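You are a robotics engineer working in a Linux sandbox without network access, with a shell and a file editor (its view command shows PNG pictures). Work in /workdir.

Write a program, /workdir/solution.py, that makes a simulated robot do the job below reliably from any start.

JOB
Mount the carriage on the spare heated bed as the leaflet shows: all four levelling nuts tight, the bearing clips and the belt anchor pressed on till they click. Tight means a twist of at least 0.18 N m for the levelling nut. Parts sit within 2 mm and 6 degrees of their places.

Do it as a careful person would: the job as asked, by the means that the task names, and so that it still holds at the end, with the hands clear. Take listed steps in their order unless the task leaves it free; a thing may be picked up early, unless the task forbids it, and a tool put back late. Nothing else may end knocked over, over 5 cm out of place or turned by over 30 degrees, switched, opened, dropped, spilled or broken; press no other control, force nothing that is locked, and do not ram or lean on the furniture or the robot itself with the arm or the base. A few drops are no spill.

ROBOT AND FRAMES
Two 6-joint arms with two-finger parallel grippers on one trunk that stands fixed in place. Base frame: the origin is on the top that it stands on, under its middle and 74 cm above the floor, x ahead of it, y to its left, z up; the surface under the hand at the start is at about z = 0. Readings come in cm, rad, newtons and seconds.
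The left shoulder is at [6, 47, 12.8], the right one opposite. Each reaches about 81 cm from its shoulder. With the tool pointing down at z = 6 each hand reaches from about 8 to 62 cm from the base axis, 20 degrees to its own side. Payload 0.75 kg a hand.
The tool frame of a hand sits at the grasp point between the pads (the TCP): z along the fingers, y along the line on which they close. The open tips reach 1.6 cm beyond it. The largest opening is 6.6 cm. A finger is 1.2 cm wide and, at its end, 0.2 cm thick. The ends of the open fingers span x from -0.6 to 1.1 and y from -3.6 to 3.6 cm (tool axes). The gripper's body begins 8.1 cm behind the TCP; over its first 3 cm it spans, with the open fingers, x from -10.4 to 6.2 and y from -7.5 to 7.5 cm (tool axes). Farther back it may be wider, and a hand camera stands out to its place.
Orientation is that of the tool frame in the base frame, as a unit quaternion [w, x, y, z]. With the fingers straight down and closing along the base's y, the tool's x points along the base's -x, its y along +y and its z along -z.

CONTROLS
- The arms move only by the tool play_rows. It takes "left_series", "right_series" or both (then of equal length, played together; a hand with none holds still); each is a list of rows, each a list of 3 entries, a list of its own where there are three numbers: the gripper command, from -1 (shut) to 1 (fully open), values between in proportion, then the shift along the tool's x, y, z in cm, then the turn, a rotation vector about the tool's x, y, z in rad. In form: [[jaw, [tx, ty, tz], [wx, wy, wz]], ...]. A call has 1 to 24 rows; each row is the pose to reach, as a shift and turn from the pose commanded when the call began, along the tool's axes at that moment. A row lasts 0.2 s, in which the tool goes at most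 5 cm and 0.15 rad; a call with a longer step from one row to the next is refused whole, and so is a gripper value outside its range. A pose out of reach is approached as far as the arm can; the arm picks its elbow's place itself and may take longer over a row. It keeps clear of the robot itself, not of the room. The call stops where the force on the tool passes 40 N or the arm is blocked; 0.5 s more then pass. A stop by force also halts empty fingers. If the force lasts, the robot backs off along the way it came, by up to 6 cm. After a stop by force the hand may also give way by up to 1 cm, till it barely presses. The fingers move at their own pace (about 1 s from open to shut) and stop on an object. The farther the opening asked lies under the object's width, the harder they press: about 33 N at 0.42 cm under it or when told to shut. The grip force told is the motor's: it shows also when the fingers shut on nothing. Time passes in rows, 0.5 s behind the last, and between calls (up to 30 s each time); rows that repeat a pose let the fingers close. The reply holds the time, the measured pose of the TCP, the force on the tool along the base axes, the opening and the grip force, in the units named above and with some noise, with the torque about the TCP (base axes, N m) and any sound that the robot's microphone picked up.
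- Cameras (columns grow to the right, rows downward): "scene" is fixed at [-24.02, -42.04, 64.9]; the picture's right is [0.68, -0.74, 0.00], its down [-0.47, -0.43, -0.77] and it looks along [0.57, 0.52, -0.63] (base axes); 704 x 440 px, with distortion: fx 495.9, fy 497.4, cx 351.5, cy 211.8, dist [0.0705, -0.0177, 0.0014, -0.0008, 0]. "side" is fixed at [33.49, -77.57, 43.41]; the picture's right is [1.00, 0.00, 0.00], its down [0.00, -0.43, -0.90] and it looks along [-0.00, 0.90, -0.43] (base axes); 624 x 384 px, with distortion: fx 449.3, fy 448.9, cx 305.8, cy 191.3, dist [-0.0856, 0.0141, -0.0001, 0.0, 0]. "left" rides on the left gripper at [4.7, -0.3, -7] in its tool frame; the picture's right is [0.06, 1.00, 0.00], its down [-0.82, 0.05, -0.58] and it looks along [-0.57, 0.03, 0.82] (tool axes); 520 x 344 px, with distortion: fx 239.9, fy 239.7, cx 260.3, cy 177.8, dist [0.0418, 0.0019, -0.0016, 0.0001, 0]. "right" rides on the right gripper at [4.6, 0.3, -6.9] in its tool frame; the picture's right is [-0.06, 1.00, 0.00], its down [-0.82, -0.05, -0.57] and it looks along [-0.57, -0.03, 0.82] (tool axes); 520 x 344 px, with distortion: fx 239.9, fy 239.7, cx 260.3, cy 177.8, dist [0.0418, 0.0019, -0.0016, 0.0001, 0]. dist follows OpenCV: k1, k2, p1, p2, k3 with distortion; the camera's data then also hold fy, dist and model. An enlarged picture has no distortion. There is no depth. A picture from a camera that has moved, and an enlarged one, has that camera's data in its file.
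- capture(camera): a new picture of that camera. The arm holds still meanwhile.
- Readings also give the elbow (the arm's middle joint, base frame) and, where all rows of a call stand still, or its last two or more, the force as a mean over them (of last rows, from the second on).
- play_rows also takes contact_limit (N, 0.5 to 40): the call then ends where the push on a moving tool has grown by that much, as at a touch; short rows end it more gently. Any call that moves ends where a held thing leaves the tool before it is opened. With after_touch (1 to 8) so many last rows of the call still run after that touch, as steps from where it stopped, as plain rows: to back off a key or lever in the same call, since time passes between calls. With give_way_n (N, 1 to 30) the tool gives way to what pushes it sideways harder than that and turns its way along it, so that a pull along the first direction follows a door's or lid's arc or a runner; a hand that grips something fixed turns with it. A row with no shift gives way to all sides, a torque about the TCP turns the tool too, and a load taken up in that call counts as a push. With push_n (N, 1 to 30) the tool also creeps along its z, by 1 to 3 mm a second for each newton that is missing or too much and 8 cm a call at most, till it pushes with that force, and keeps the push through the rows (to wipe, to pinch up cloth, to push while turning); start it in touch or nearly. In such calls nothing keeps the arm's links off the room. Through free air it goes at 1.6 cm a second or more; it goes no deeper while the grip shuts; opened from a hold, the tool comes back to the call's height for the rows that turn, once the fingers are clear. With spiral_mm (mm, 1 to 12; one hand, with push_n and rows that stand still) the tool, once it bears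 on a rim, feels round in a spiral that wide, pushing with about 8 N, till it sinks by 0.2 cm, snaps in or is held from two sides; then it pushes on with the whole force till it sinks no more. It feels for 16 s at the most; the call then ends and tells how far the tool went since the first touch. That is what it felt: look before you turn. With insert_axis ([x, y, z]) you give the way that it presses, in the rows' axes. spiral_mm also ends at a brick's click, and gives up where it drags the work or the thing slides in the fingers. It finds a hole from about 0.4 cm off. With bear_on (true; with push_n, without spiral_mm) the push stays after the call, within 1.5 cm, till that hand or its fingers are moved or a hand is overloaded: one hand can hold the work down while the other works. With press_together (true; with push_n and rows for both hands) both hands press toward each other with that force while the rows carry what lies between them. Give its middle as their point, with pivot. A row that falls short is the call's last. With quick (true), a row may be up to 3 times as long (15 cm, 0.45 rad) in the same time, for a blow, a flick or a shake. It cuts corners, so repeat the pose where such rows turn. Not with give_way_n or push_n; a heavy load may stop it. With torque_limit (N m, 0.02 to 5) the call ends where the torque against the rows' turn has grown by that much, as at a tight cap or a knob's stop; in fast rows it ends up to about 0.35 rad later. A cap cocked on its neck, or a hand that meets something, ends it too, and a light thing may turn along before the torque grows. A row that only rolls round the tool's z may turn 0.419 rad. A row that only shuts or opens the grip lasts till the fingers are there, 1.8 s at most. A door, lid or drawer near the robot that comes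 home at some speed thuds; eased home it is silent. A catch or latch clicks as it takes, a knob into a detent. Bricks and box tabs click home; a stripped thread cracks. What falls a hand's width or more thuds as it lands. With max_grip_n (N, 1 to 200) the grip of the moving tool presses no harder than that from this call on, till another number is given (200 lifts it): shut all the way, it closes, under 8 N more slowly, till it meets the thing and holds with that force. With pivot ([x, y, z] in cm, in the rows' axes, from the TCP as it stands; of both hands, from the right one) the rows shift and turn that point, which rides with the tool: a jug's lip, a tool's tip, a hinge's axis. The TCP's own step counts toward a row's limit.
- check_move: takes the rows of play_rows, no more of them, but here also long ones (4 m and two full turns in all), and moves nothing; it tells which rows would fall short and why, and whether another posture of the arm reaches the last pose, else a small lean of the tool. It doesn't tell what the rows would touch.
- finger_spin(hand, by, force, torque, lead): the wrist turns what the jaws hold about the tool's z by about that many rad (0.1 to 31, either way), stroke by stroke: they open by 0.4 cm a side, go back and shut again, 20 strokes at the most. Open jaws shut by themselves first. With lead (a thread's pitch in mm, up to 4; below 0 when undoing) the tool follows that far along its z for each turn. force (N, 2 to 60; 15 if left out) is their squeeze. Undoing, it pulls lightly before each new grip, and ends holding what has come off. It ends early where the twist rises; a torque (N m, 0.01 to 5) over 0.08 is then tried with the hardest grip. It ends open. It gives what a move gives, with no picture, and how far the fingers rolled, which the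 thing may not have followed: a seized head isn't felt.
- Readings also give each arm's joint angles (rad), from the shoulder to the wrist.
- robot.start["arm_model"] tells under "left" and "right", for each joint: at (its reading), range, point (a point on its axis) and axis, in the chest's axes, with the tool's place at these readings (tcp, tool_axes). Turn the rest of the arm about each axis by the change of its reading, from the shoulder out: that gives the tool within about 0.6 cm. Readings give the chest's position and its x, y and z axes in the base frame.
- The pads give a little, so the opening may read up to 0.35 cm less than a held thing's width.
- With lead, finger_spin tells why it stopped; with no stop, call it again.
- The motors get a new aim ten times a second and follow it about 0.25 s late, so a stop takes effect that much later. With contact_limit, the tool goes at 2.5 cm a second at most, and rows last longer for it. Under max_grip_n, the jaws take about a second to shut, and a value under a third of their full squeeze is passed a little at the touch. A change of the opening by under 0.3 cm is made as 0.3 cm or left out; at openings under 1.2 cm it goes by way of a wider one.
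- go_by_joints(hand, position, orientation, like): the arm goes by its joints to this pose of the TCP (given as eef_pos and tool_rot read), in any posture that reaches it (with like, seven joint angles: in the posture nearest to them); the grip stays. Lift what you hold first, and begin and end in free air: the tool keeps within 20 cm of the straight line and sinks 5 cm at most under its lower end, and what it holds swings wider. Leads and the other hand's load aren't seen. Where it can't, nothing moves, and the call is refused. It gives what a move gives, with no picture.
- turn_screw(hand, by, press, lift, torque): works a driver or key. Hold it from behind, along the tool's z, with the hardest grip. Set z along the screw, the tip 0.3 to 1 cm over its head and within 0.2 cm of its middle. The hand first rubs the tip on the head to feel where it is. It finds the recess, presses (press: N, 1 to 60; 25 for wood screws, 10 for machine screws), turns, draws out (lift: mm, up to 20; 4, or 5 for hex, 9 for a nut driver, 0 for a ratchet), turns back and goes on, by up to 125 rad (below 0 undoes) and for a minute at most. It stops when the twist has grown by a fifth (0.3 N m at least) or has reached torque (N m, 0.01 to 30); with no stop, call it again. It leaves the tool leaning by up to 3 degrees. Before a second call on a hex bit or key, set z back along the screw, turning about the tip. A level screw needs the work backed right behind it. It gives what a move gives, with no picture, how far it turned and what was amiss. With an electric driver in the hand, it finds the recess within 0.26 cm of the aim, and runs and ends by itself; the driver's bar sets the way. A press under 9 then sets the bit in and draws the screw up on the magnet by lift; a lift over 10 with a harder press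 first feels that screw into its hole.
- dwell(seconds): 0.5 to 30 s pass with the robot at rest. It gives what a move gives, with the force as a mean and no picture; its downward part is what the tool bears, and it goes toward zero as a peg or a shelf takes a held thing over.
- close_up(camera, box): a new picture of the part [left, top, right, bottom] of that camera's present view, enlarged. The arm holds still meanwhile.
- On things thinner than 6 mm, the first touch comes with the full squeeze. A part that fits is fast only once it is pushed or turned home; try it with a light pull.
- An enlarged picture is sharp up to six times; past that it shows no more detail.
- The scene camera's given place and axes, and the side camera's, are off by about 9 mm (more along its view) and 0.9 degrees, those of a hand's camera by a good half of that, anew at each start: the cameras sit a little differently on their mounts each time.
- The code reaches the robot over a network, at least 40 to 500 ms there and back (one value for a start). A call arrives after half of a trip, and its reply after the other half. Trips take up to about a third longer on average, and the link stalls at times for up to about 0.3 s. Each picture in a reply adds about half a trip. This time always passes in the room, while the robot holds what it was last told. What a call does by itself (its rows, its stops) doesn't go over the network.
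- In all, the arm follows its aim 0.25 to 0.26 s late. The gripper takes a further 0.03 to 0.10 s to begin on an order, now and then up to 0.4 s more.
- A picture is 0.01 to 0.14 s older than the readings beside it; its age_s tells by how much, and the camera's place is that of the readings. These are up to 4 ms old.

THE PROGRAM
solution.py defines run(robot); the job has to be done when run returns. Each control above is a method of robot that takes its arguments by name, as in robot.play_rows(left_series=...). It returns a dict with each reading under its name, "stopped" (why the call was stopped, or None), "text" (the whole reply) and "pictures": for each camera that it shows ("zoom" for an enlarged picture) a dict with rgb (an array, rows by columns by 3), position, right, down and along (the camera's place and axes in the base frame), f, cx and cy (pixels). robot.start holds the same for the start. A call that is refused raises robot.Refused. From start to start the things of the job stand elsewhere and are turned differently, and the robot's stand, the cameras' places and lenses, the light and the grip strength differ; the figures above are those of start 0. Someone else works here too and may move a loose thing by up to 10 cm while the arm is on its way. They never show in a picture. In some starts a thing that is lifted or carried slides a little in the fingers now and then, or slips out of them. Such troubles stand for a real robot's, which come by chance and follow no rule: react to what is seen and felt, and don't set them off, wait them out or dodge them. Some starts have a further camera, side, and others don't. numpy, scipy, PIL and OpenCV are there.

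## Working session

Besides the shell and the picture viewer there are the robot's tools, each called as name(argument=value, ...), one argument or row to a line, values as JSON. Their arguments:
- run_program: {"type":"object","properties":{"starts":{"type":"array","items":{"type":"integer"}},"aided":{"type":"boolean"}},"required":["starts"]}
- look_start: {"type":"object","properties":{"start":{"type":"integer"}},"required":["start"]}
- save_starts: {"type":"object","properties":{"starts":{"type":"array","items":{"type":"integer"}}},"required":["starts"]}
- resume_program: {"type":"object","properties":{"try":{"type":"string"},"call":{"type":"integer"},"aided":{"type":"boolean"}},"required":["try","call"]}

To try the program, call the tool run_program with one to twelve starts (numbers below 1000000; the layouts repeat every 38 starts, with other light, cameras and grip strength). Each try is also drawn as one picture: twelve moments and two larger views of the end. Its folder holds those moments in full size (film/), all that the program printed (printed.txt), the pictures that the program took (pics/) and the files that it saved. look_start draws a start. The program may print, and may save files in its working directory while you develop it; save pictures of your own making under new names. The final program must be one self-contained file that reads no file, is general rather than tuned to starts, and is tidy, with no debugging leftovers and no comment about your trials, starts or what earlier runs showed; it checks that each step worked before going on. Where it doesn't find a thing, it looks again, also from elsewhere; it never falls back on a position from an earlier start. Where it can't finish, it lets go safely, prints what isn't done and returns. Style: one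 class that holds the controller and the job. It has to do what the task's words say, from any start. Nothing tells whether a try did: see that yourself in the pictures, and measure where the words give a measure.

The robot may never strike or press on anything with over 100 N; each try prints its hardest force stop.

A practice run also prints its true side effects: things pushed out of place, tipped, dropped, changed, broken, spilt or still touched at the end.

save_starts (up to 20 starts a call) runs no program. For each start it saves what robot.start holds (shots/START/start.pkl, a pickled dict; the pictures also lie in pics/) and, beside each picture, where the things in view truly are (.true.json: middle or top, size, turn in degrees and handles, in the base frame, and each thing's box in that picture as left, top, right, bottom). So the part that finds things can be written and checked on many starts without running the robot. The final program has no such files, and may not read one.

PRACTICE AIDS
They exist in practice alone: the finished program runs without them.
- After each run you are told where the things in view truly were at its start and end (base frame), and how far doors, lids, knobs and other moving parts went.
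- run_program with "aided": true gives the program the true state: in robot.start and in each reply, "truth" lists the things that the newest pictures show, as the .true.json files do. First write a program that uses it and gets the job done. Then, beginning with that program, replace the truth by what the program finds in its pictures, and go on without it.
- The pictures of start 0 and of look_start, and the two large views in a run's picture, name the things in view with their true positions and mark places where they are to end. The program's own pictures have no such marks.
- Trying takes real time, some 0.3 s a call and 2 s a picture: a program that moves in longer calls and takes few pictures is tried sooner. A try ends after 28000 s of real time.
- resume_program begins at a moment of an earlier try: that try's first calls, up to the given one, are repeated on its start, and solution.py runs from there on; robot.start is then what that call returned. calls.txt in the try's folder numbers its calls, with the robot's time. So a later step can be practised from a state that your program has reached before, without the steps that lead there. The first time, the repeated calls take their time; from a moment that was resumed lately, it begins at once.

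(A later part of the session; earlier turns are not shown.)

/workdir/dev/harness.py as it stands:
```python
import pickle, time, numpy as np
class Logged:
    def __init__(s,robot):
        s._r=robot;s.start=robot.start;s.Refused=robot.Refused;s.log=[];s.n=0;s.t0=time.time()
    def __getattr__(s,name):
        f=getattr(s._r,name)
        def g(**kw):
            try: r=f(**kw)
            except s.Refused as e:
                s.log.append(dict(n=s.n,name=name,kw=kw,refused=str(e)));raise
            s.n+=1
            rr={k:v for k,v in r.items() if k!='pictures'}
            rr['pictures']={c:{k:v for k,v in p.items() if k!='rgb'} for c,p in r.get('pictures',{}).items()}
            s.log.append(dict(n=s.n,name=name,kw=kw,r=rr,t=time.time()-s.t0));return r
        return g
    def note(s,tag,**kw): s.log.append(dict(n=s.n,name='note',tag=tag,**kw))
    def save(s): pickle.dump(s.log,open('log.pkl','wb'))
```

```bash
cd /workdir; cat src/d_control.py
```

```text
# ------------------------------------------------------------------- controller and the job

# How far an arm may be from its drawing: joint zeros, camera seat, and the height and lean of its foot.
ARM_SPREAD = np.r_[0.02, 0.01, 0.01, 0.05, 0.05, 0.08, [1.0] * 3, [0.008] * 3, 0.1, 0.1, 0.1, 0.003, 0.003]
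TRAVEL_HEIGHT = 10
JAW_GAP = 1.3
LEANS = (0, 10, -10, 20, -20, 30, -30, 38, -38)
ANY_TURN, HALF_TURN = np.arange(0, 360, 15) * DEG, (0, np.pi)
# For each part: the grip that fits it (its spins and leans, the fingertips' height on the part, and where along
# the pads it sits), the turns that leave it the same, the share of its outline that a good fit explains, the
# heights over its seat at which it begins to go in and at which it is surely in, and its play there in x and y.
KINDS = {
    "spacer": Record(spins=(), leans=LEANS[:5], height=0.6, pad=0.3, turns=ANY_TURN, score=0.5,
                     entry=3.6, inside=3.27, play=(0.1, 0.1)),
    "carriage": Record(spins=(0, 180), leans=(0,), height=0.12, pad=0.35, turns=HALF_TURN, score=0.6,
                       entry=1.8, inside=1.47, play=(0.1, 0.1)),
    "nut": Record(spins=(), leans=LEANS[:5], height=0.3, pad=0.3, turns=ANY_TURN, score=0.5,
                  entry=1.4, inside=1.07, play=(0.1, 0.1)),
    "bearing": Record(spins=(0, 180), leans=LEANS[:3], height=0.65, pad=0.3, turns=HALF_TURN, score=0.55,
                      entry=0.4, inside=0.18, play=(0.3, 0.06)),
    "clip": Record(spins=(90, 270), leans=(0,), height=0.8, pad=0.3, turns=HALF_TURN, score=0.6,
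                   entry=0.6, inside=0.3, play=(0.2, 0.05)),
    "anchor": Record(spins=(0, 90, 180, 270), leans=(0,), height=0.9, pad=0.3, turns=HALF_TURN, score=0.6,
                     entry=0.9, inside=0.3, play=(0.07, 0.07)),
}
PLATE_HEIGHT = 2.2
# The steps of the leaflet: each kind of part with its seats in the bed's frame.
STEPS = {"spacer": [shift(x, y) for x, y in STUDS], "carriage": [shift(z=PLATE_HEIGHT)],
         "nut": [shift(x, y, PLATE_HEIGHT) for x, y in STUDS],
         "bearing": [shift(x, y, PLATE_HEIGHT) for x, y in CRADLES],
         "clip": [shift(x, y, PLATE_HEIGHT) for x, y in CRADLES], "anchor": [shift(z=PLATE_HEIGHT)]}
JOINT_STIFFNESS, WRIST_STIFFNESS, WRIST_FRICTION = 295, 13.3, 0.055
# With the elbow bent less than this, the arm wanders up and down by itself.
STEADY_ELBOW = 0.8
NUT_OPENING, ROLL, TWIST = 5.0, 2.7, 0.31


class Assembler:
    """Drives the two arms and does the job."""

    def __init__(self, robot):
        self.robot = robot
        self.state = robot.start
        self.pictures = robot.start["pictures"]
        self.wood = {name: wood_chroma(picture) for name, picture in self.pictures.items()}
        self.arms = {hand: Record(errors=np.zeros(len(ARM_SPREAD)), command=None, opening=FULL_OPENING,
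                                  held=None, fingers=None, sightings=[]) for hand in SIDE}
        self.bed = None
        self.far_edge = np.full(len(GRID), 50.0)
        self.parts = []
        self.mounted = []
        self.bare = None

    # ---- readings and calibrated kinematics

    def call(self, control, **arguments):
        reply = getattr(self.robot, control)(**arguments)
        if "left_joint angles" in reply:
            self.state = reply
        return reply

    def joints(self, hand):
        """The joint readings, refined with the finer reading of the tool's place."""
        joints = np.array(self.state[hand + "_joint angles"])[[0, 1, 3, 4, 5, 6]]
        places = forward(hand, joints + 1e-5 * np.eye(7, 6))[:, :3, 3]
        return joints + 1e-5 * (self.state[hand + "_eef_pos"] - places[6]) @ np.linalg.pinv(places[:6] - places[6])

    def width(self, hand):
        return self.state[hand + "_gripper_width"]

    @staticmethod
    def foot(hand, errors):
        return shift(6, 47 * SIDE[hand]) @ twist(np.r_[errors[12:], 0]) @ shift(-6, -47 * SIDE[hand])

    def tool(self, hand, joints=None, errors=None):
        """The true pose of the tool at some joint readings."""
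        joints = self.joints(hand) if joints is None else joints
        errors = self.arms[hand].errors if errors is None else errors
        return self.foot(hand, errors) @ forward(hand, joints + errors[:6])

    def mount(self, hand, errors=None):
        errors = self.arms[hand].errors if errors is None else errors
        return CAMERA_MOUNT[hand] @ twist(errors[6:12])

    def solve(self, hand, tool):
        """The joint readings at which the tool truly has a pose, or None if it is out of reach."""
        errors = self.arms[hand].errors
        joints = inverse(hand, inv(self.foot(hand, errors)) @ tool)
        if joints is None:
            return None
        joints = joints - errors[:6]
        inside = (joints > JOINT_RANGE[0]).all() and (joints < JOINT_RANGE[1]).all()
        return joints if inside and clear_of_wall(hand, joints) else None

    # ---- motion

    def slack(self, hand, joints):
        held = self.arms[hand].held
        return joint_slack(hand, joints, 0.22 if held and held.kind == "carriage" else 0)

    def resync(self, hand):
        """Makes the arm's command known again after a call that has changed it by itself."""
        arm, joints = self.arms[hand], self.joints(hand)
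        arm.command = joints - np.mean(self.slack(hand, joints), 0)
        target = forward(hand, arm.command)
        self.call("go_by_joints", hand=hand, position=target[:3, 3].tolist(),
                  orientation=np.roll(Rotation.from_matrix(target[:3, :3]).as_quat(), 1).tolist(),
                  like=self.state[hand + "_joint angles"])

    def send(self, hand, commands, **limits):
        """Plays joint commands as rows. Returns the last reply; a stop ends the series."""
        arm, dense = self.arms[hand], []
        for before, after in zip([arm.command] + commands, commands):
            step = untwist(inv(forward(hand, before)) @ forward(hand, after))
            count = int(max(length(step[:3]) / 4.5, length(step[3:]) / 0.14)) + 1
            dense += list(np.linspace(before, after, count + 1)[1:])
        for batch in np.array_split(np.array(dense), (len(dense) + 19) // 20):
            steps = untwist(inv(forward(hand, arm.command)) @ forward(hand, batch))
            reply = self.play(hand, steps, batch[-1], **limits)
            if reply["stopped"]:
                break
        return reply

    def play(self, hand, steps, command, **limits):
        """Plays shifts and turns that end at a joint command."""
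        arm = self.arms[hand]
        jaw = float(np.clip(2 * arm.opening / FULL_OPENING - 1, -1, 1))
        reply = self.call("play_rows", **{hand + "_series": [[jaw, step[:3], step[3:]] for step in steps.tolist()]}, **limits)
        arm.command = command
        if reply["stopped"]:
            self.resync(hand)
        if arm.held and self.width(hand) < arm.held.width - 0.5:
            raise InterruptedError(f"the {arm.held.kind} has slipped out of the {hand} hand")
        return reply

    def roll(self, hand, angle, pace=0.41, **limits):
        """Rolls the tool about its own axis to an angle, clockwise from the middle of its range."""
        command = self.arms[hand].command
        way = angle + SIDE[hand] * command[5]
        shares = np.r_[np.linspace(0, 1, int(abs(way) / pace) + 2)[1:], 1]
        return self.play(hand, np.outer(shares, (0, 0, 0, 0, 0, way)), np.r_[command[:5], -SIDE[hand] * angle], **limits)

    def follow(self, hand, path, **limits):
        """Drives the joints through a path of readings, leading each by its friction."""
        arm, here = self.arms[hand], self.joints(hand)
        moving = np.abs(np.array(path) - here).max(0) > 4e-4
        lag, commands, previous = here - arm.command, [], here
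        for joints in path:
            rising, falling = self.slack(hand, joints)
            if np.abs(joints - here).max() < 0.1:
                rising, falling = np.minimum(rising, lag), np.maximum(falling, lag)
            step = (joints - previous) * moving
            lag = np.where(step > 0, rising, np.where(step < 0, falling, lag))
            commands += [] if commands else [here - lag]
            commands.append(joints - lag)
            previous = joints
        return self.send(hand, commands, **limits)

    @staticmethod
    def eased(rows):
        """Shares of a way that takes about so many rows, beginning and ending gently."""
        time = np.linspace(0, 1, int(1.3 * rows) + 3)[1:]
        return time - 0.7 * np.sin(2 * np.pi * time) / (2 * np.pi)

    def line(self, hand, target, speed=12, **limits):
        """Moves the tool straight to a true pose."""
        start = self.tool(hand)
        step = untwist(inv(start) @ target)
        rows = max(length(step[:3]) / (0.2 * speed), length(step[3:]) / 0.1)
        path = [self.solve(hand, start @ twist(share * step)) for share in self.eased(rows)]
        path = [joints for joints in path if joints is not None]
        return self.follow(hand, path, **limits) if path else self.state

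    def swing(self, hand, goal):
        """Moves by the joints to a set of readings."""
        here = self.joints(hand)
        rows = np.abs((goal - here) / (0.07, 0.07, 0.09, 0.11, 0.11, 0.11)).max()
        return self.follow(hand, [here + share * (goal - here) for share in self.eased(rows)])

    def relax(self, hand):
        """Puts each joint's command in the middle of its friction, where the joint doesn't creep."""
        joints = self.joints(hand)
        self.send(hand, list(np.linspace(self.arms[hand].command, joints - np.mean(self.slack(hand, joints), 0), 4)[1:]))

    def radius(self, hand):
        return length(self.tool(hand)[:2, 3] - shoulder(hand)[:2])

    def sink(self, hand, depth):
        """Lowers or lifts the tool a little by the shoulder alone, which gives the cleanest path."""
        arm, joints = self.arms[hand], self.joints(hand)
        goal = arm.command.copy()
        goal[1] = joints[1] + depth / self.radius(hand) - self.slack(hand, joints)[int(depth < 0)][1]
        self.send(hand, list(np.linspace(arm.command, goal, 5)[1:]))

    def hover(self, hand, tool, height):
        """Goes to where the shoulder alone can lower the tool by a height into a pose."""
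        joints = self.solve(hand, tool)
        if joints is not None:
            self.line(hand, self.tool(hand, joints - SHOULDER * height / self.radius(hand)), speed=6)
            self.relax(hand)

    def trim(self, hand, offset, goal, tolerance, twist_tolerance):
        """Steers the wrist until a frame on the tool, lowered by the shoulder, would land on a goal."""
        def miss(joints):
            for _ in range(2):
                joints = joints + SHOULDER * ((self.tool(hand, joints) @ offset)[2, 3] - goal[2, 3]) / radius
            landed = self.tool(hand, joints) @ offset
            return np.r_[goal[:2, 3] - landed[:2, 3], heading(goal @ inv(landed))]

        radius = self.radius(hand)
        for attempt in range(10):
            joints = self.joints(hand)
            error = miss(joints)
            self.say('  trim', error * [1, 1, 57])
            if length(error[:2]) < tolerance * (1 + attempt / 10) and abs(error[2]) < twist_tolerance * (1 + attempt / 10):
                break
            step = -np.linalg.solve(jacobian(miss, joints)[:, 3:], error)
            command = self.arms[hand].command + np.r_[0, 0, 0, step] * (1 if length(error[:2]) > 0.15 else 0.7)
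            # The robot ignores very small changes, so the shoulder makes a detour within its friction.
            self.send(hand, [command - 0.005 * SHOULDER, command] * 2)

    def feel_down(self, hand, offset, height, step=0.25):
        """Lowers a frame on the tool to a height, or until it meets something. Tells how far above it stays."""
        def above():
            return (self.tool(hand) @ offset)[2, 3] - height

        self.sink(hand, max(above() - 2 * step, 0.1))
        pressed, softness = 0, max(1, (self.radius(hand) / 46) ** 2)
        while above() > 0.05 and pressed < softness * (0.3 if above() < 3 * step else 0.6):
            before, way = above(), min(step, above() + 0.05)
            command = self.arms[hand].command + SHOULDER * way / self.radius(hand)
            self.send(hand, [command] * 2)
            pressed = max(0, pressed + way - before + above())
            self.say('  feel %.2f %.2f' % (above(), pressed), (self.tool(hand) @ offset)[:2, 3], self.state[hand + '_wrist_force'])
        return above()

    def press(self, hand, force):
        """Pushes straight down with about a force (N), to which the shoulder and the elbow each give their share."""
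        arm, joints = self.arms[hand], self.joints(hand)
        rising, falling = self.slack(hand, joints)
        goal = joints - (rising + (falling - rising) * (1 - SHOULDER) / 2)
        goal += joint_torques(hand, joints, [(5, (0, 0, -force), TIP)]) / JOINT_STIFFNESS
        goal = np.where((0, 1, 1, 0, 0, 0), goal, arm.command)
        return self.send(hand, list(np.linspace(arm.command, goal, 4)[1:]) + [goal])

    def clearance(self, tool, opening, blocks=()):
        """Least room between the hand and the table, the trunk, the leaflets and some blocks."""
        points = hand_points(opening)
        margin = np.clip(-0.12 * points[:, 2], 0, 1)
        points = apply(tool, points)
        x, y, z = points.T
        trunk = np.hypot(x + 0.35 * np.maximum(z - 11, 0), y) - np.interp(z, (4, 7, 11, 13, 40), (5.1, 4.3, 3.5, 2.3, 7))
        gaps = [z + 0.3, trunk, np.maximum((np.interp(y, GRID, self.far_edge) - x) * 0.9 + z * 0.43, z - 30)]
        for frame, half, top in blocks:
            local = apply(inv(frame), points)
            gaps.append(np.maximum(length(np.maximum(np.abs(local[:, :2]) - half, 0)), local[:, 2] - top))
        return (np.min(gaps, 0) - margin).min()

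    def travel(self, hand, target):
        """Goes to a pose by way of a height at which the hand passes over everything."""
        arm, goal = self.arms[hand], self.raised(hand, target, 0)
        for other in SIDE.keys() - {hand}:
            if self.tool(other)[1, 3] * SIDE[other] < 42 and target[1, 3] * SIDE[hand] < 46:
                self.park(other)
        ends = [self.tool(hand), target]
        for height in range(TRAVEL_HEIGHT, 34, 4):
            ways = [self.raised(hand, end, height) for end in ends]
            tools = self.tool(hand, np.linspace(*ways, 15))
            if min(min(self.clearance(tool, arm.opening), tool[2, 3] - 8.5) for tool in tools[1:-1]) > 0.5:
                break
        if ends[0][2, 3] < height - 0.5:
            self.line(hand, self.tool(hand, ways[0]), speed=18)
        self.swing(hand, ways[1])
        if length(ways[1] - goal) > 1e-3:
            self.line(hand, self.tool(hand, goal), speed=18)

    def raised(self, hand, tool, height):
        """Joint readings for a pose lifted to a height, drawn toward the shoulder as far as need be."""
        inward = unit(shoulder(hand)[:2] - tool[:2, 3])
        for distance in np.arange(0, 30, 0.5):
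            joints = self.solve(hand, shift(*distance * inward, max(0, height - tool[2, 3])) @ tool)
            if joints is not None:
                return joints
        return self.joints(hand)

    def park(self, hand):
        self.travel(hand, shift(34, 47 * SIDE[hand], 20) @ DOWN)

    # ---- pictures

    def look(self, hand, at=None, zoom=1):
        """A picture from a hand, with the camera's calibrated pose; enlarged round a point if one is given."""
        camera = self.tool(hand) @ self.mount(hand)
        if zoom == 1:
            picture = self.call("capture", camera=hand)["pictures"][hand]
        else:
            whole = make_view(self.pictures[hand], self.wood[hand])
            whole.pose, size = camera, np.array(whole.free.shape[::-1])
            corner = np.clip(project(whole, np.eye(4), at) - size / zoom / 2, 0, size - size / zoom)
            area = np.r_[corner, corner + size / zoom].astype(int).tolist()
            picture = self.call("close_up", camera=hand, box=area)["pictures"]["zoom"]
        view = make_view(picture, self.wood[hand])
        view.pose, view.tool, view.joints = camera, self.tool(hand), self.joints(hand)
        hulls = [(hull + (0, self.width(hand) / 2, 0)) * (1, side, 1) for hull in FINGER_HULLS for side in (-1, 1)]
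        view.free = 1 - silhouette(view, view.tool, hulls, 3)
        return view

    def viewpoint(self, hand, point, distance, spin=0.0, lean=0.0, way=0.0):
        """A clear tool pose that points at a place from a distance, leaning as little as it must, or None."""
        swing = np.arctan2(*(point - shoulder(hand))[1::-1])
        for out, extra in product(sorted(np.arange(-25, 56, 5) * DEG, key=abs), (0, 0.5, -0.5, 1.2, -1.2)):
            tool = (shift(*point) @ turn(Z, swing) @ turn(Y, -out) @ turn(Z, way) @ turn(Y, -lean)
                    @ turn(Z, spin - swing + extra - way) @ DOWN @ shift(z=-distance))
            if self.solve(hand, tool) is not None and self.clearance(tool, FULL_OPENING) > 1:
                return tool
        return None

    # ---- calibration

    def see_fingers(self, hand):
        """Measures where the camera sits on the hand from the outline of the open fingers."""
        view = self.look(hand)
        view.free[:] = 1
        fit = track(view, lambda frame: finger_marks(self.width(hand), (inv(frame) @ view.pose)[:3, 3]), view.tool, [1] * 3 + [0.008] * 3,
                    (28, 20, 12, 6, 3, 2))
        if fit.score > 0.7:
            arm = self.arms[hand]
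            arm.fingers = Record(seen=inv(view.pose) @ fit.pose, weights=self.whitening(fit.information, 0.005))
            arm.errors[6:12] = untwist(inv(arm.fingers.seen @ CAMERA_MOUNT[hand]))

    @staticmethod
    def whitening(information, floor, noise=0):
        """Weights that turn the error of a fitted pose into numbers of about one."""
        spread = inv(information / 2 + 1e-6 * np.eye(6)) + np.diag([floor] * 3 + [floor / 30] * 3) ** 2 + noise
        return np.linalg.cholesky(inv(spread)).T

    def see_bed(self, hand):
        """Adds a measurement of the bed from where the hand is to its calibration."""
        view = self.look(hand)
        rough = rough_bed(view, self.bed)
        fit = None if rough is None else track_shape(view, shape(SOLIDS["bed"] + SOLIDS["nest"]), rough, [1] * 3 + [0.1] * 3, (5, 3, 2, 2))
        if fit and fit.score > 0.7 and fit.count > 120:
            seen = inv(view.pose) @ fit.pose
            wobble = 7e-4 * jacobian(lambda joints: untwist(inv(self.tool(hand, joints) @ self.mount(hand) @ seen) @ fit.pose), view.joints)
            self.arms[hand].sightings.append((view.joints, seen, self.whitening(fit.information, 0.01, wobble @ wobble.T)))

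    def adjust(self):
        """Fits both arms' errors and the bed's place to all that the cameras have measured."""
        def unpack(scaled):
            bed = shift(*scaled[:2] * 3) @ self.bed @ turn(Z, scaled[2] * 0.1)
            return bed, dict(zip(SIDE, scaled[3:].reshape(2, -1) * ARM_SPREAD))

        def misses(scaled):
            bed, errors = unpack(scaled)
            out = [scaled]
            for hand, arm in self.arms.items():
                mount = self.mount(hand, errors[hand])
                if arm.fingers:
                    out.append(arm.fingers.weights @ untwist(inv(mount @ arm.fingers.seen)))
                if arm.sightings:
                    joints, seen, weights = map(np.array, zip(*arm.sightings))
                    apart = untwist(inv(self.tool(hand, joints, errors[hand]) @ mount @ seen) @ bed)
                    out.append(np.einsum("nij,nj->ni", weights, apart).ravel())
            return np.concatenate(out)

        start = np.concatenate([np.zeros(3)] + [arm.errors / ARM_SPREAD for arm in self.arms.values()])
        start = least_squares(misses, start, max_nfev=6).x
        self.bed, errors = unpack(least_squares(misses, start, loss="soft_l1", f_scale=2, max_nfev=30).x)
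        for hand, arm in self.arms.items():
            arm.errors = errors[hand]

    def find_bed(self):
        """Finds the bed roughly: with a fixed camera, else by looking over the table with the hands."""
        for name in self.wood.keys() - SIDE.keys():
            self.bed = rough_bed(make_view(self.call("capture", camera=name)["pictures"][name], self.wood[name]))
            if self.bed is not None:
                break
        for hand, x, y in product(SIDE, (30, 40, 20), (10, 0, 20)):
            if self.bed is None:
                self.travel(hand, self.viewpoint(hand, np.array([x, y, 0]), 28))
                self.bed = rough_bed(self.look(hand))
                self.park(hand)
        if self.bed is None:
            raise RuntimeError("the bed was not found")
        self.bed = shift(*self.bed[:2, 3], BED_HEIGHT) @ turn(Z, heading(self.bed) % np.pi)
        self.far_edge[:] = self.bed[0, 3] + 18

    def calibrate(self, hand):
        arm = self.arms[hand]
        for k, spin in enumerate([0, 0.9, 1.7, 2.5, -2.5, -1.7, -0.9, 0.2, 1.3, 2.1, -2.1, -1.3, -0.4, 0.5]):
            if len(arm.sightings) >= 8 and arm.fingers:
                return
            distance, spin = (13, 19)[k % 2], spin + np.arctan2(*(self.bed[:3, 3] - shoulder(hand))[1::-1])
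            tool = self.viewpoint(hand, self.bed[:3, 3], distance, spin)
            aim = self.bed[:3, 3] + (0 if tool is None else 4 * tool[:3, 0] * (1, 1, 0))
            tool = self.viewpoint(hand, aim, distance, spin, 0.2, 2.4 * k)
            if tool is None:
                continue
            self.travel(hand, tool)
            if not arm.fingers:
                self.see_fingers(hand)
            self.see_bed(hand)
            if len(arm.sightings) == 2:
                self.adjust()
        if len(arm.sightings) < 5:
            raise RuntimeError(f"the {hand} arm could not be calibrated on the bed")
```

```bash
cd /workdir; cat src/e_find.py src/f_handle.py
```

```text
    # ---- finding the parts

    def notice(self, view):
        """Brings the list of loose parts up to date with a picture."""
        seen = []
        for kind in RESTS:
            for border in patches(view, kind):
                found = guesses(view, border, kind, 0) if stands_alone(view, border) else []
                if found and found[0].share > 0.5 and self.on_table(found[0].pose[:3, 3]):
                    part = next(guess for guess in found if guess.rest is RESTS[kind][0])
                    part.range = length(part.pose[:3, 3] - view.pose[:3, 3])
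                    seen += [part] * int(part.range < 48)
        for part in seen:
            same = [old for old in self.parts if old.kind == part.kind and length(old.pose[:2, 3] - part.pose[:2, 3]) < 1.5]
            if not same:
                self.parts.append(part)
            elif part.range < same[0].range:
                vars(same[0]).update(vars(part))
        return seen

    def on_table(self, place):
        on_bed = (np.abs(apply(inv(self.bed), place)[:2]) < (12.5, 10)).all()
        return not on_bed and place[0] < np.interp(place[1], GRID, self.far_edge) + 1 and length(place[:2] - self.bed[:2, 3]) < 58

    def survey(self, hand):
        """Looks over a hand's half of the table."""
        views = []
        if hand == "right":
            y = self.bed[1, 3] - 27
            stops = [(x, y, 0) for x in (4, 15, 26, 37, 48)]
        else:
            y = self.bed[1, 3] + 12
            stops = [(x, y, 0) for x in (50, 39, 28)] + [(25, y, 2.4), (14, y - 8, 2.4)]
        for x, y, spin in stops:
            point = np.array([x, y, 0])
            tool = self.viewpoint(hand, point, 23, spin)
            if tool is not None:
                self.travel(hand, tool)
                views.append(self.look(hand))
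        return views

    def find_carriage(self):
        """Looks over the left of the table until the carriage is seen."""
        self.parts = [part for part in self.parts if part.kind != "carriage"]
        for x, y in ((27, 42), (20, 44), (36, 42), (26, 32), (40, 30)):
            point = np.array([x, y, 0])
            self.travel("left", self.viewpoint("left", point, 26, 0))
            view = self.look("left")
            part = Record(kind="carriage", rest=CARRIAGE, pose=rough_carriage(view))
            if self.refit(view, part):
                self.parts.append(part)
                return part
        raise RuntimeError("the carriage was not found")

    def look_for(self, hand, part):
        """Looks round the place of a part that is no longer there, from several sides if need be."""
        self.parts = [other for other in self.parts if other is not part]
        if part.kind == "carriage":
            self.find_carriage()
            return
        known, start = len([other for other in self.parts if other.kind == part.kind]), heading(self.tool(hand) @ DOWN)
        for spin in start + np.array([0, 1.6, -1.6, 3.1]):
            tool = self.viewpoint(hand, apply(shift(*part.pose[:2, 3]) @ turn(Z, spin), (-5, 0, 0)), 21, spin)
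            if tool is not None:
                self.travel(hand, tool)
                self.notice(self.look(hand))
            if len([other for other in self.parts if other.kind == part.kind]) > known:
                return

    def survey_table(self):
        """Makes the list of loose parts anew."""
        views = [view for hand in SIDE for view in self.survey(hand)]
        self.take_stock(views)

    def take_stock(self, views):
        self.far_edge, self.bare = far_edge(views, self.bed[0, 3] + 13), bare_table(views)
        self.parts = [part for part in self.parts if part.kind == "carriage"]
        for view in views:
            self.notice(view)

    # ---- choosing grips

    def blocks(self, besides=None):
        """What stands on the table, as frames with their half sides and heights."""
        out = [(self.bed, (12.4, 9.9), 0.3)] + [(self.bed @ shift(x, y), (0.8, 0.8), STUD_HEIGHT) for x, y in STUDS]
        for frame, parts in ((np.eye(4), self.parts), (self.bed, self.mounted)):
            out += [(frame @ part.pose, (11.1, 8.6) if part.rest is CARRIAGE else part.rest.size[:2] / 2, part.rest.size[2])
                    for part in parts if part is not besides]
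        return out

    @staticmethod
    def grips(name, rest, fitting):
        """Ways to hold a part, the best first, each with the tool's pose in the part's frame."""
        kind, grips = KINDS[name], []
        spins = np.arange(0, 360, 15) if rest.round else kind.spins if fitting else (0, 90, 180, 270)
        for lean, spin in product(kind.leans if fitting else LEANS, spins):
            tool = (shift(z=kind.height + 0.5 * abs(np.sin(lean * DEG))) @ turn(Z, spin * DEG) @ turn(Y, lean * DEG)
                    @ DOWN @ shift(-kind.pad, 0, -TIP[2]))
            grips.append(Record(tool=tool, width=rest.size[0 if spin % 180 == 90 else 1], style=(lean, 0 if rest.round else spin),
                                cost=abs(lean) / 10 + (spin not in kind.spins) * (not rest.round)))
        return grips

    def seat_grips(self, hand, kind, seat):
        """The fitting grips with which a hand can bring a part to a seat."""
        grips, costs = self.grips(kind, CARRIAGE if kind == "carriage" else RESTS[kind][0], True), {}
        for grip in grips:
            if grip.style not in costs:
                place = self.best_turn(hand, kind, inv(grip.tool), self.bed @ seat)
                steady = place is not None and self.solve(hand, place @ grip.tool)[2] > STEADY_ELBOW
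                costs[grip.style] = self.effort(hand, place @ grip.tool) if steady else np.inf
            grip.cost += costs[grip.style]
        return [grip for grip in grips if np.isfinite(grip.cost)]

    def reaches(self, hand, tool, opening, blocks=()):
        """Whether a hand can come down to a pose with room to spare."""
        above = shift(z=4) @ tool
        return (self.solve(hand, tool) is not None and self.solve(hand, above) is not None
                and self.clearance(tool, opening, blocks) > 0.2 and self.clearance(above, opening) > 0.2)

    def effort(self, hand, tool):
        """Prefers a wrist near the middle of its range and an arm that isn't stretched."""
        joints = self.solve(hand, tool)
        return 0.2 * abs(joints[5]) + 0.5 * abs(joints[3]) + 5 * max(0, STEADY_ELBOW + 0.15 - joints[2])

    def best_grip(self, hand, part, grips, blocks=None):
        """Of some grips, the one that is easiest where the part lies, or None."""
        blocks = self.blocks(part) if blocks is None else blocks
        near = [block for block in blocks if length(block[0][:2, 3] - part.pose[:2, 3]) < 12 + max(block[1])]
        best = None
        for grip in grips:
            tool, opening = part.pose @ grip.tool, grip.width + JAW_GAP
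            if (best is None or grip.cost < best.cost) and self.reaches(hand, tool, opening, near):
                cost = grip.cost + self.effort(hand, tool) + 2 * max(0, 0.7 - self.clearance(tool, opening, near))
                if best is None or cost < best.cost:
                    best = Record(tool=grip.tool, width=grip.width, cost=cost)
        return best

    def best_turn(self, hand, kind, offset, place):
        """Of the equal ways to set a held part at a place, an easy one in which the camera faces the work, or None."""
        def cost(way):
            tool = way @ inv(offset)
            return self.effort(hand, tool) + 0.07 * tool[:2, 0] @ (self.bed[:2, 3] - place[:2, 3])

        ways = [place @ turn(Z, angle) for angle in KINDS[kind].turns]
        ways = [way for way in ways if self.reaches(hand, way @ shift(z=max(0, KINDS[kind].entry - 2)) @ inv(offset), 4)]
        return min(ways, key=cost, default=None)

    # ---- picking up

    def set_jaws(self, hand, opening, **limits):
        arm = self.arms[hand]
        arm.opening = opening
        return self.send(hand, [arm.command] * 2, **limits)

    def refit(self, view, part):
        """Fits a loose part closely in a picture. Tells whether it is there."""
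        if part.kind == "carriage":
            fit = track_shape(view, part.rest.body, part.pose, (1, 1, 0.4, 0.08, 0.08, 0.1), (14, 10, 6, 4, 3, 2))
            found = fit.score > KINDS[part.kind].score and fit.count > 70
            part.pose = fit.pose if found else part.pose
            return found
        starts = [part.pose]
        if part.kind == "bearing":
            start, strength = find_rings(view, part.pose, 1.2, np.arange(0, 180, 5) * DEG)
            starts = [start] * int(strength > 0.15)
        else:
            for border in patches(view, part.kind):
                starts += [guess.pose for guess in guesses(view, border, part.kind, part.pose[2, 3])
                           if guess.rest is part.rest and length(guess.pose[:2, 3] - part.pose[:2, 3]) < 2]
        fits = [track_part(view, part.kind, part.rest.body, start, (0.5, 0.5, 0.07, 0.004, 0.004, 0.3), (10, 6, 3, 2)) for start in starts]
        best = max(fits, key=lambda fit: fit.count, default=None)
        if best is None or best.score < KINDS[part.kind].score or best.count < 20:
            return False
        part.pose = shift(*best.pose[:3, 3]) @ turn(Z, heading(best.pose))
        if part.rest.round:
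            part.pose = shift(*best.pose[:3, 3])
        elif (inv(part.pose) @ starts[0])[0, 0] < 0 and part.kind != "bearing":
            part.pose = part.pose @ turn(Z, np.pi)
        return True

    def pick(self, hand, part, grips):
        """Takes a loose part with one of some grips. Tells whether the hand holds it."""
        def find_again():
            return self.refit(self.look(hand, part.pose[:3, 3], 1 if part.rest is CARRIAGE else 2.5), part)

        arm, grip = self.arms[hand], self.best_grip(hand, part, grips)
        arm.opening = min(FULL_OPENING, grip.width + JAW_GAP)
        self.travel(hand, shift(z=4) @ part.pose @ grip.tool)
        if not find_again():
            self.look_for(hand, part)
            return False
        grip = self.best_grip(hand, part, grips)
        if grip is None:
            return False
        tool, before = part.pose @ grip.tool, part.pose
        arm.opening = min(FULL_OPENING, grip.width + JAW_GAP)
        if length(untwist(inv(self.tool(hand)) @ tool)[3:]) > 0.5:
            self.swing(hand, self.solve(hand, shift(z=4) @ tool))
        self.line(hand, shift(z=part.rest.size[2] - KINDS[part.kind].height + 0.7) @ tool)
        if not find_again():
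            self.look_for(hand, part)
            return False
        change = shift(*part.pose[:3, 3] - before[:3, 3])
        tool = change @ tool if part.rest.round else part.pose @ grip.tool
        self.hover(hand, tool, 0.8)
        self.trim(hand, shift(*TIP), tool @ shift(*TIP), 0.12, 0.03)
        self.level_tips(hand, apply(tool, TIP)[2] - 0.15, apply(tool, TIP)[2] + 0.22)
        offset = inv(self.tool(hand)) @ part.pose
        self.set_jaws(hand, 0)
        if abs(self.width(hand) - grip.width) > 0.45:
            self.say('missed', self.width(hand))
            self.let_go(hand)
            return False
        self.parts = [other for other in self.parts if other is not part]
        arm.held = Record(kind=part.kind, rest=part.rest, width=self.width(hand), offset=shift(y=-offset[1, 3]) @ offset)
        self.say('picked', part.kind, part.pose[:3, 3], offset[:3, 3], self.width(hand))
        self.line(hand, shift(z=3) @ self.tool(hand), speed=6)
        return True

    def let_go(self, hand):
        self.arms[hand].held = None
        self.set_jaws(hand, self.width(hand) + 1)
        self.line(hand, shift(z=4) @ self.tool(hand), speed=8)

    def free_spots(self):
        """Places on the bare table with room round them, those between the two arms first."""
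        bare = cv2.erode(self.bare.astype(np.uint8), np.ones((5, 5)))
        spots = np.array([(x, y, 0) for x in range(12, 50, 2) for y in range(-24, 40, 2) if bare[x + 90, y + 90]])
        for frame, half, _ in self.blocks():
            spots = spots[length(np.maximum(np.abs(apply(inv(frame), spots)[:, :2]) - half, 0)) > 4]
        return spots[np.argsort(length(spots - (18, 0, 0)))]

    def best_spot(self, hand, kind, offset, takers):
        """Where a hand can put down a part so that one of the takers' grips gets it from there, or None."""
        options = []
        for spot, angle in product(self.free_spots()[:60], np.arange(0, 360, 30) * DEG):
            part = Record(pose=shift(*spot) @ turn(Z, angle))
            if self.reaches(hand, part.pose @ inv(offset), 4.5, self.blocks()):
                grips = [self.best_grip(taker, part, grips) for taker, grips in takers.items()]
                options += [(grip.cost + self.effort(hand, part.pose @ inv(offset)), part.pose) for grip in grips if grip]
            if len(options) > 15:
                break
        return min(options, key=lambda option: option[0])[1] if options else None

    def put_down(self, hand, place):
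        held = self.arms[hand].held
        self.travel(hand, shift(z=3) @ place @ inv(held.offset))
        self.hover(hand, place @ inv(held.offset), 0.7)
        self.feel_down(hand, held.offset, -0.2)
        self.relax(hand)
        place = self.tool(hand) @ held.offset
        self.parts.append(Record(kind=held.kind, rest=held.rest, range=0, pose=shift(*place[:2, 3]) @ turn(Z, heading(place))))
        self.let_go(hand)

    def fetch(self, kind, seat):
        """Gets a part into a hand that can bring it to a seat, by way of the table if need be. Gives that hand."""
        def easiest(grips_of):
            options = [(self.best_grip(hand, part, grips_of(hand, part)), hand, part)
                       for hand, part in product(SIDE, self.parts) if part.kind == kind]
            options = [(grip.cost + (hand == "left"), hand, part) for grip, hand, part in options if grip]
            return min(options, key=lambda option: option[0])[1:] if options else (None, None)

        takers = {hand: self.seat_grips(hand, kind, seat) for hand in SIDE}
        for _ in range(12):
            hand, part = easiest(lambda hand, part: takers[hand])
            if hand:
                if self.pick(hand, part, takers[hand]):
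                    return hand
                continue
            hand, part = easiest(lambda hand, part: self.grips(kind, part.rest, False))
            if hand is None:
                self.survey_table()
            elif self.pick(hand, part, self.grips(kind, part.rest, False)):
                place = self.best_spot(hand, kind, self.arms[hand].held.offset, takers)
                self.put_down(hand, part.pose if place is None else place)
        raise RuntimeError(f"no {kind} could be picked up")

    # ---- guiding a part home

    def see_held(self, hand, view):
        """Measures how the held part sits in the fingers, and hides it in the picture."""
        held = self.arms[hand].held
        fit = track_part(view, held.kind, held.rest.body, view.tool @ held.offset, (0.15, 0.15, 0.1, 0.03, 0.03, 0.05), (14, 8, 4, 2))
        if fit.score > KINDS[held.kind].score:
            held.offset = inv(view.tool) @ fit.pose
        view.free = view.free & ~silhouette(view, view.tool @ held.offset, held.rest.hulls, 4)
        return fit

    def work_shape(self, kind):
        """What guides a kind of part to its seat, before all else that is mounted so far, in the bed's frame."""
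        guides, backdrop = list(SOLIDS["bed"]), list(SOLIDS["nest"])
        if kind in ("bearing", "clip", "anchor"):
            guides, backdrop = [], guides + backdrop
        for part in self.mounted:
            solids = [solid for solid in moved(part.pose, part.rest.solids) if solid[2] not in ("hole", "wood")]
            guiding = part.kind == "spacer" if kind == "carriage" else part.kind == "carriage"
            (guides if guiding else backdrop).extend(solids)
        return shape(guides, backdrop)

    def gauge(self, hand, work, zooms=(1, 2.5)):
        """Sees the held part and the work in the same pictures. Gives the work's pose as this hand sees it."""
        held = self.arms[hand].held
        prior, spread = self.bed, np.array((0.2, 0.2, 0.02, 0.002, 0.002, 0.006) if held.kind == "spacer" else (0.3, 0.3, 0.2, 0.01, 0.01, 0.01))
        for zoom in (1,) if held.rest is CARRIAGE else zooms:
            view = self.look(hand, (self.tool(hand) @ held.offset)[:3, 3], zoom)
            seen = self.see_held(hand, view)
            fit = track_shape(view, self.work_shape(held.kind), prior, spread, (10, 6, 3, 2), work)
            self.say('gauge %.2f %.2f/%d' % (seen.score, fit.score, fit.count), untwist(inv(self.bed) @ fit.pose) * [1, 1, 1, 57, 57, 57], held.offset[:3, 3], held.offset[2, :2] * 57)
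            if fit.score > 0.5:
                work, prior, spread = fit.pose, fit.pose, spread / 10
        return work
```

```bash
cd /workdir; cat src/g_place.py; cat dev/trailer.py dev/exp/common.py dev/exp/full.py
```

```text
    def engage(self, hand, seat):
        """Brings the held part into the mouth of its seat. Gives the seat's pose, or None if it doesn't go in."""
        held = self.arms[hand].held
        kind = KINDS[held.kind]
        place = self.best_turn(hand, held.kind, held.offset, self.bed @ seat)
        if place is None:
            return None
        seat, level = inv(self.bed) @ place, kind.entry
        if held.rest is CARRIAGE:
            self.carry_level(hand, place @ shift(z=level + 2))
        else:
            self.travel(hand, place @ shift(z=level + 2.2) @ inv(held.offset))
        work = self.gauge(hand, self.bed, (1,))
        self.hover(hand, work @ seat @ shift(z=level) @ inv(held.offset), 0.8)
        work = self.gauge(hand, work)
        # The odds of where the seat truly is, as seen from where the pictures put it. Each miss lowers them there.
        offsets = np.array(list(product(np.arange(-0.4, 0.41, 0.02), repeat=2)))
        odds = (1 + (length(offsets) / 0.12) ** 2) ** -1.5
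        for _ in range(14):
            place = work @ seat @ shift(*offsets[odds.argmax()])
            self.trim(hand, held.offset, place @ shift(z=level), 0.04, 0.1 if held.rest.round else 0.005)
            height = self.feel_down(hand, held.offset, place[2, 3] + kind.inside - 0.12) + kind.inside - 0.12
            self.say('stop %.2f' % height, offsets[odds.argmax()], self.tool(hand)[:3, :3].T @ ((self.tool(hand) @ held.offset)[:3, 3] - (work @ seat)[:3, 3]))
            if height < kind.inside:
                return work @ seat
            landed = (inv(work @ seat) @ self.tool(hand) @ held.offset)[:2, 3]
            play = kind.play[::-1] if height > kind.entry + 0.1 else kind.play
            odds *= 1 - 0.8 * np.exp(-length((offsets - landed) / play) ** 2)
            level = min(height, kind.entry + 0.3)
            self.sink(hand, -0.55)
            self.relax(hand)
            work = self.gauge(hand, work)
        return None

    def snap_on(self, hand):
        """Presses the held part harder and harder. Tells whether it has clicked home."""
        for force in (10, 16, 22, 27, 31, 34):
            reply = self.press(hand, force)
            self.say('press', force, (self.tool(hand) @ self.arms[hand].held.offset)[:3, 3], reply[hand + '_wrist_force'], reply.get('heard'))
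            if any(sound in str(reply.get("heard")) for sound in ("snap", "click")):
                return True
        return False

    def carry_level(self, hand, goal):
        """Takes the carriage to a pose over the bed, turning it only where its corners have room."""
        offset = self.arms[hand].held.offset
        start = self.tool(hand) @ offset
        if self.tool("right")[1, 3] > -42:
            self.park("right")
        for x, y in (start[:2, 3], (goal[0, 3], start[1, 3]), goal[:2, 3]):
            self.line(hand, shift(x, y, goal[2, 3] + 1.5) @ turn(Z, heading(start)) @ inv(offset))
        self.swing(hand, self.solve(hand, shift(z=1.5) @ goal @ inv(offset)))
        self.line(hand, goal @ inv(offset), speed=6)

    def level_tips(self, hand, low, high):
        """Brings the open fingertips between two heights."""
        for _ in range(6):
            height = apply(self.tool(hand), TIP)[2]
            if low < height < high:
                return
            if height > high:
                self.feel_down(hand, shift(*TIP), high - 0.15, 0.15)
            else:
                self.sink(hand, height - min(high, low + 0.4))
            self.relax(hand)

    def grip_nut(self, hand, nut, place):
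        """Takes a new hold of a nut on its stud, with the wrist wound back. Gives the nut's pose, or None."""
        for _ in range(6):
            self.set_jaws(hand, NUT_OPENING)
            plate = self.bed[2, 3] + PLATE_HEIGHT + (0.3 if self.joints(hand)[2] > STEADY_ELBOW else 0.7)
            self.level_tips(hand, plate, plate + 4)
            if abs(self.joints(hand)[5] - SIDE[hand] * ROLL) > 0.05:
                self.roll(hand, -ROLL)
            seen = self.sight(self.look(hand, place[:3, 3], 2), nut, place)
            if seen is None:
                continue
            place = shift(*seen[:3, 3])
            goal = shift(*seen[:2, 3], seen[2, 3] + 0.4) @ turn(Z, heading(self.tool(hand))) @ turn(X, np.pi)
            self.trim(hand, shift(0.28, 0, TIP[2]), goal, 0.1, 0.1)
            self.level_tips(hand, seen[2, 3] + 0.25, seen[2, 3] + 0.6)
            self.set_jaws(hand, 0)
            self.say('  grip', (inv(self.tool(hand)) @ place)[:3, 3], self.width(hand))
            if 3 < self.width(hand) < 3.5 and 0.17 < apply(self.tool(hand), TIP)[2] - seen[2, 3] < 0.68:
                return place
        return None

    def tighten(self, hand):
        """Turns a gripped nut on in small steps, up to TWIST. Gives the greatest twist that it has taken."""
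        twists = []
        for angle in np.arange(0.12, 1.3, 0.12):
            self.roll(hand, angle - ROLL, 0.07)
            torque = self.send(hand, [self.arms[hand].command] * 4)[hand + "_wrist_torque"][2]
            lag = abs(self.joints(hand)[5] - self.arms[hand].command[5])
            twists.append((torque + WRIST_STIFFNESS * lag) / 2 - WRIST_FRICTION)
            if twists[-1] > TWIST or twists[-1] < max(twists) - 0.2 or self.width(hand) < 3.1:
                break
        self.say('tighten', np.array(twists), torque, lag, self.width(hand))
        return max(twists)

    def screw_down(self, nut):
        """Turns a nut down its stud, stroke by stroke, with the hand that is less stretched there. Gives that hand."""
        place = self.bed @ nut.pose @ shift(z=0.4)
        grips = [grip for grip in self.grips("nut", nut.rest, True) if grip.style[0] == 0]
        options = [(hand, self.solve(hand, place @ grip.tool), place @ grip.tool) for hand, grip in product(SIDE, grips)]
        hand, _, tool = max((option for option in options if option[1] is not None),
                            key=lambda option: option[1][2] + SIDE[option[0]] * option[1][5] / 10)
        self.arms[hand].opening = NUT_OPENING
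        self.travel(hand, shift(z=2.5) @ tool)
        self.hover(hand, tool, 1.2)
        seated = False
        for _ in range(20):
            place = self.grip_nut(hand, nut, place)
            if place is None:
                break
            if seated:
                twist = self.tighten(hand)
                if twist > TWIST:
                    self.let_go(hand)
                    return hand
                seated = twist > 0.1
            else:
                reply = self.roll(hand, ROLL, torque_limit=0.12)
                seated = "torque" in (reply["stopped"] or "")
                self.say('stroke', seated, (inv(self.tool(hand)) @ place)[:3, 3], self.joints(hand)[5].round(2), self.width(hand), reply[hand + '_wrist_torque'])
        self.let_go(hand)
        raise RuntimeError("a nut does not get tight")

    def sight(self, view, part, place):
        """Where a picture shows a part that should be on the work at about a place, or None."""
        others = [solid for other in self.mounted if other is not part for solid in moved(inv(part.pose) @ other.pose, other.rest.solids)]
        body = shape(part.rest.solids, others + moved(inv(part.pose), SOLIDS["bed"]))
        fit = track_part(view, part.kind, body, place, (0.3, 0.3, 0.15, 0.03, 0.03, 0.03), (14, 8, 4, 2))
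        self.say('sight', part.kind, '%.2f/%d' % (fit.score, fit.count), untwist(inv(self.bed @ part.pose) @ fit.pose) * [1, 1, 1, 57, 57, 57])
        return fit.pose if fit.score > 0.7 * KINDS[part.kind].score and length(fit.pose[:3, 3] - place[:3, 3]) < 0.7 else None

    def misfit(self, hand, part):
        """The shift and turn of a part from its seat, from a picture that shows it and the work; None if it isn't there."""
        seat = self.bed @ part.pose
        view = self.look(hand, seat[:3, 3], 1 if part.rest is CARRIAGE else 1.5)
        seen = self.sight(view, part, seat)
        if seen is None:
            return None
        view.free = view.free & ~silhouette(view, seen, part.rest.hulls, 4)
        work = track_shape(view, self.work_shape(part.kind), self.bed, (0.3, 0.3, 0.15, 0.01, 0.01, 0.01), (10, 6, 3, 2))
        error = untwist(inv((work.pose if work.score > 0.5 else self.bed) @ part.pose) @ seen)
        self.say('misfit', part.kind, '%.2f/%d' % (work.score, work.count), error * [1, 1, 1, 57, 57, 57])
        return error

    def fit_part(self, hand, seat):
        """Puts the held part in its seat and makes it fast. Tells whether that has worked."""
        held = self.arms[hand].held
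        place = self.engage(hand, seat)
        if place is None:
            raise RuntimeError(f"a {held.kind} would not go in")
        done = True
        if held.kind in ("spacer", "carriage"):
            self.line(hand, place @ shift(z=0.5) @ inv(held.offset), speed=4)
        if held.kind in ("carriage", "nut"):
            self.say('down', self.feel_down(hand, held.offset, place[2, 3] - 0.3) - 0.3)
        if held.kind in ("clip", "anchor"):
            done = self.snap_on(hand)
        self.relax(hand)
        self.let_go(hand)
        part = Record(kind=held.kind, rest=held.rest, pose=seat)
        if held.kind == "nut":
            hand = self.screw_down(part)
        self.say('== fitted', held.kind, done, self.misfit(hand, part) is not None)
        self.mounted.append(part)
        return True

    # ---- the job

    def mount_part(self, kind, seat):
        for _ in range(5):
            try:
                if self.fit_part(self.fetch(kind, seat), seat):
                    return
            except InterruptedError as slip:
                self.say('SLIP', slip)
                hand = next(hand for hand, arm in self.arms.items() if arm.held)
                part = Record(kind=kind, pose=self.tool(hand) @ self.arms[hand].held.offset)
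                self.let_go(hand)
                self.look_for(hand, part)
        raise RuntimeError(f"a {kind} could not be fitted")

    def prepare(self):
        """Calibrates both arms and finds the parts."""
        for hand in SIDE:
            self.resync(hand)
        for hand in SIDE:
            self.park(hand)
        self.find_bed()
        views = []
        for hand in SIDE:
            self.calibrate(hand)
            self.adjust()
            views += self.survey(hand)
            if hand == "left":
                self.find_carriage()
        self.take_stock(views)
        self.say(self.bed[:3, 3], [(p.kind[:2], *p.pose[:2, 3].round(1).tolist()) for p in self.parts])

    def work(self):
        """Does the whole job, or as much of it as can be done, and ends with the hands clear."""
        try:
            self.prepare()
            for kind, seats in STEPS.items():
                for seat in seats:
                    self.mount_part(kind, seat)
        except RuntimeError as trouble:
            missing = {kind: len(seats) - sum(part.kind == kind for part in self.mounted) for kind, seats in STEPS.items()}
            print(f"Not done: {trouble}. Still to be mounted:", {kind: count for kind, count in missing.items() if count})
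        for hand in SIDE:
            self.park(hand)


import sys; sys.path.insert(0,'/workdir/dev')
import harness, copy, traceback
np.set_printoptions(precision=2,suppress=True,linewidth=200)
RESUME=None
class Dev(Assembler):
    def say(self,*a):
        with open('dev.txt','a') as f: print('[%d %.0fs]'%(self.robot.n,self.state['clock']),*a,file=f)
    def look(self,hand,*a,**k):
        v=super().look(hand,*a,**k);v.n=self.robot.n
        self.robot.note('look',hand=hand,pose=v.pose,tool=v.tool,joints=v.joints,width=self.width(hand),wood=v.wood,bed=self.bed);return v
    def follow(self,hand,path,**k):
        q0=self.joints(hand);c0=self.arms[hand].command.copy();r=super().follow(hand,path,**k);h=self.arms[hand].held
        self.robot.note('follow',hand=hand,q0=q0,c0=c0,path=np.array(path),q=self.joints(hand),c=self.arms[hand].command.copy(),held=h and h.kind)
        return r
    def call(self,control,**k):
        r=super().call(control,**k)
        x={k:v for k,v in r.items() if v and not k.startswith(('left_','right_','chest','pictures','truth','text','clock','stopped in','stops so','hardest')) and 'joints allow' not in k}
        if x and 'torque grew' not in str(x): self.say('NOTE',control,str(x)[:250])
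        return r
    def snapshot(self,name):
        pickle_state={k:v for k,v in vars(self).items() if k not in('robot','state')}
        harness.pickle.dump((self.robot.n,pickle_state),open('snap_%s.pkl'%name,'wb'))
    def restore(self,path):
        n,st=harness.pickle.load(open(path,'rb'));vars(self).update(st)
        for p in self.parts+self.mounted+[a.held for a in self.arms.values()]:
            if p is not None and p.kind=='carriage': p.rest=CARRIAGE
            if p is not None and p.kind in RESTS: p.rest=min(RESTS[p.kind],key=lambda r:np.abs(r.frame[:3,:3]-p.rest.frame[:3,:3]).sum())
        self.robot.n=n
_ts=track_shape
def track_shape(view,body,*a,**k):
    f=_ts(view,body,*a,**k)
    JOB.robot.note('fit',view=getattr(view,'n',None),pose=f.pose,score=f.score,count=f.count,edges=getattr(f,'edges',None));return f
def run(robot):
    global JOB
    robot=harness.Logged(robot)
    if RESUME: JOB=job=Dev.__new__(Dev);job.robot=robot;job.state=robot.start;job.restore(RESUME)
    else: JOB=job=Dev(robot)
    try: experiment(job)
    except Exception: traceback.print_exc(file=sys.stdout)
    finally:
        robot.save();print('press',job.state.get('hardest press of base, trunk or arm so far'),'stops',job.state.get('stops so far'))
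def setup(j):
    for h in SIDE: j.resync(h)
    for h in SIDE: j.park(h)
    j.find_bed();V=[]
    for h in SIDE:
        j.calibrate(h);j.adjust();V+=j.survey(h)
        if h=='left': c=j.find_carriage()
    j.take_stock(V)
    j.say(j.bed[:3,3],j.far_edge[20:160:5]);j.say([(p.kind,*p.pose[:2,3].round(1).tolist()) for p in j.parts])
    j.snapshot('cal')
def experiment(j):
    j.work()
```

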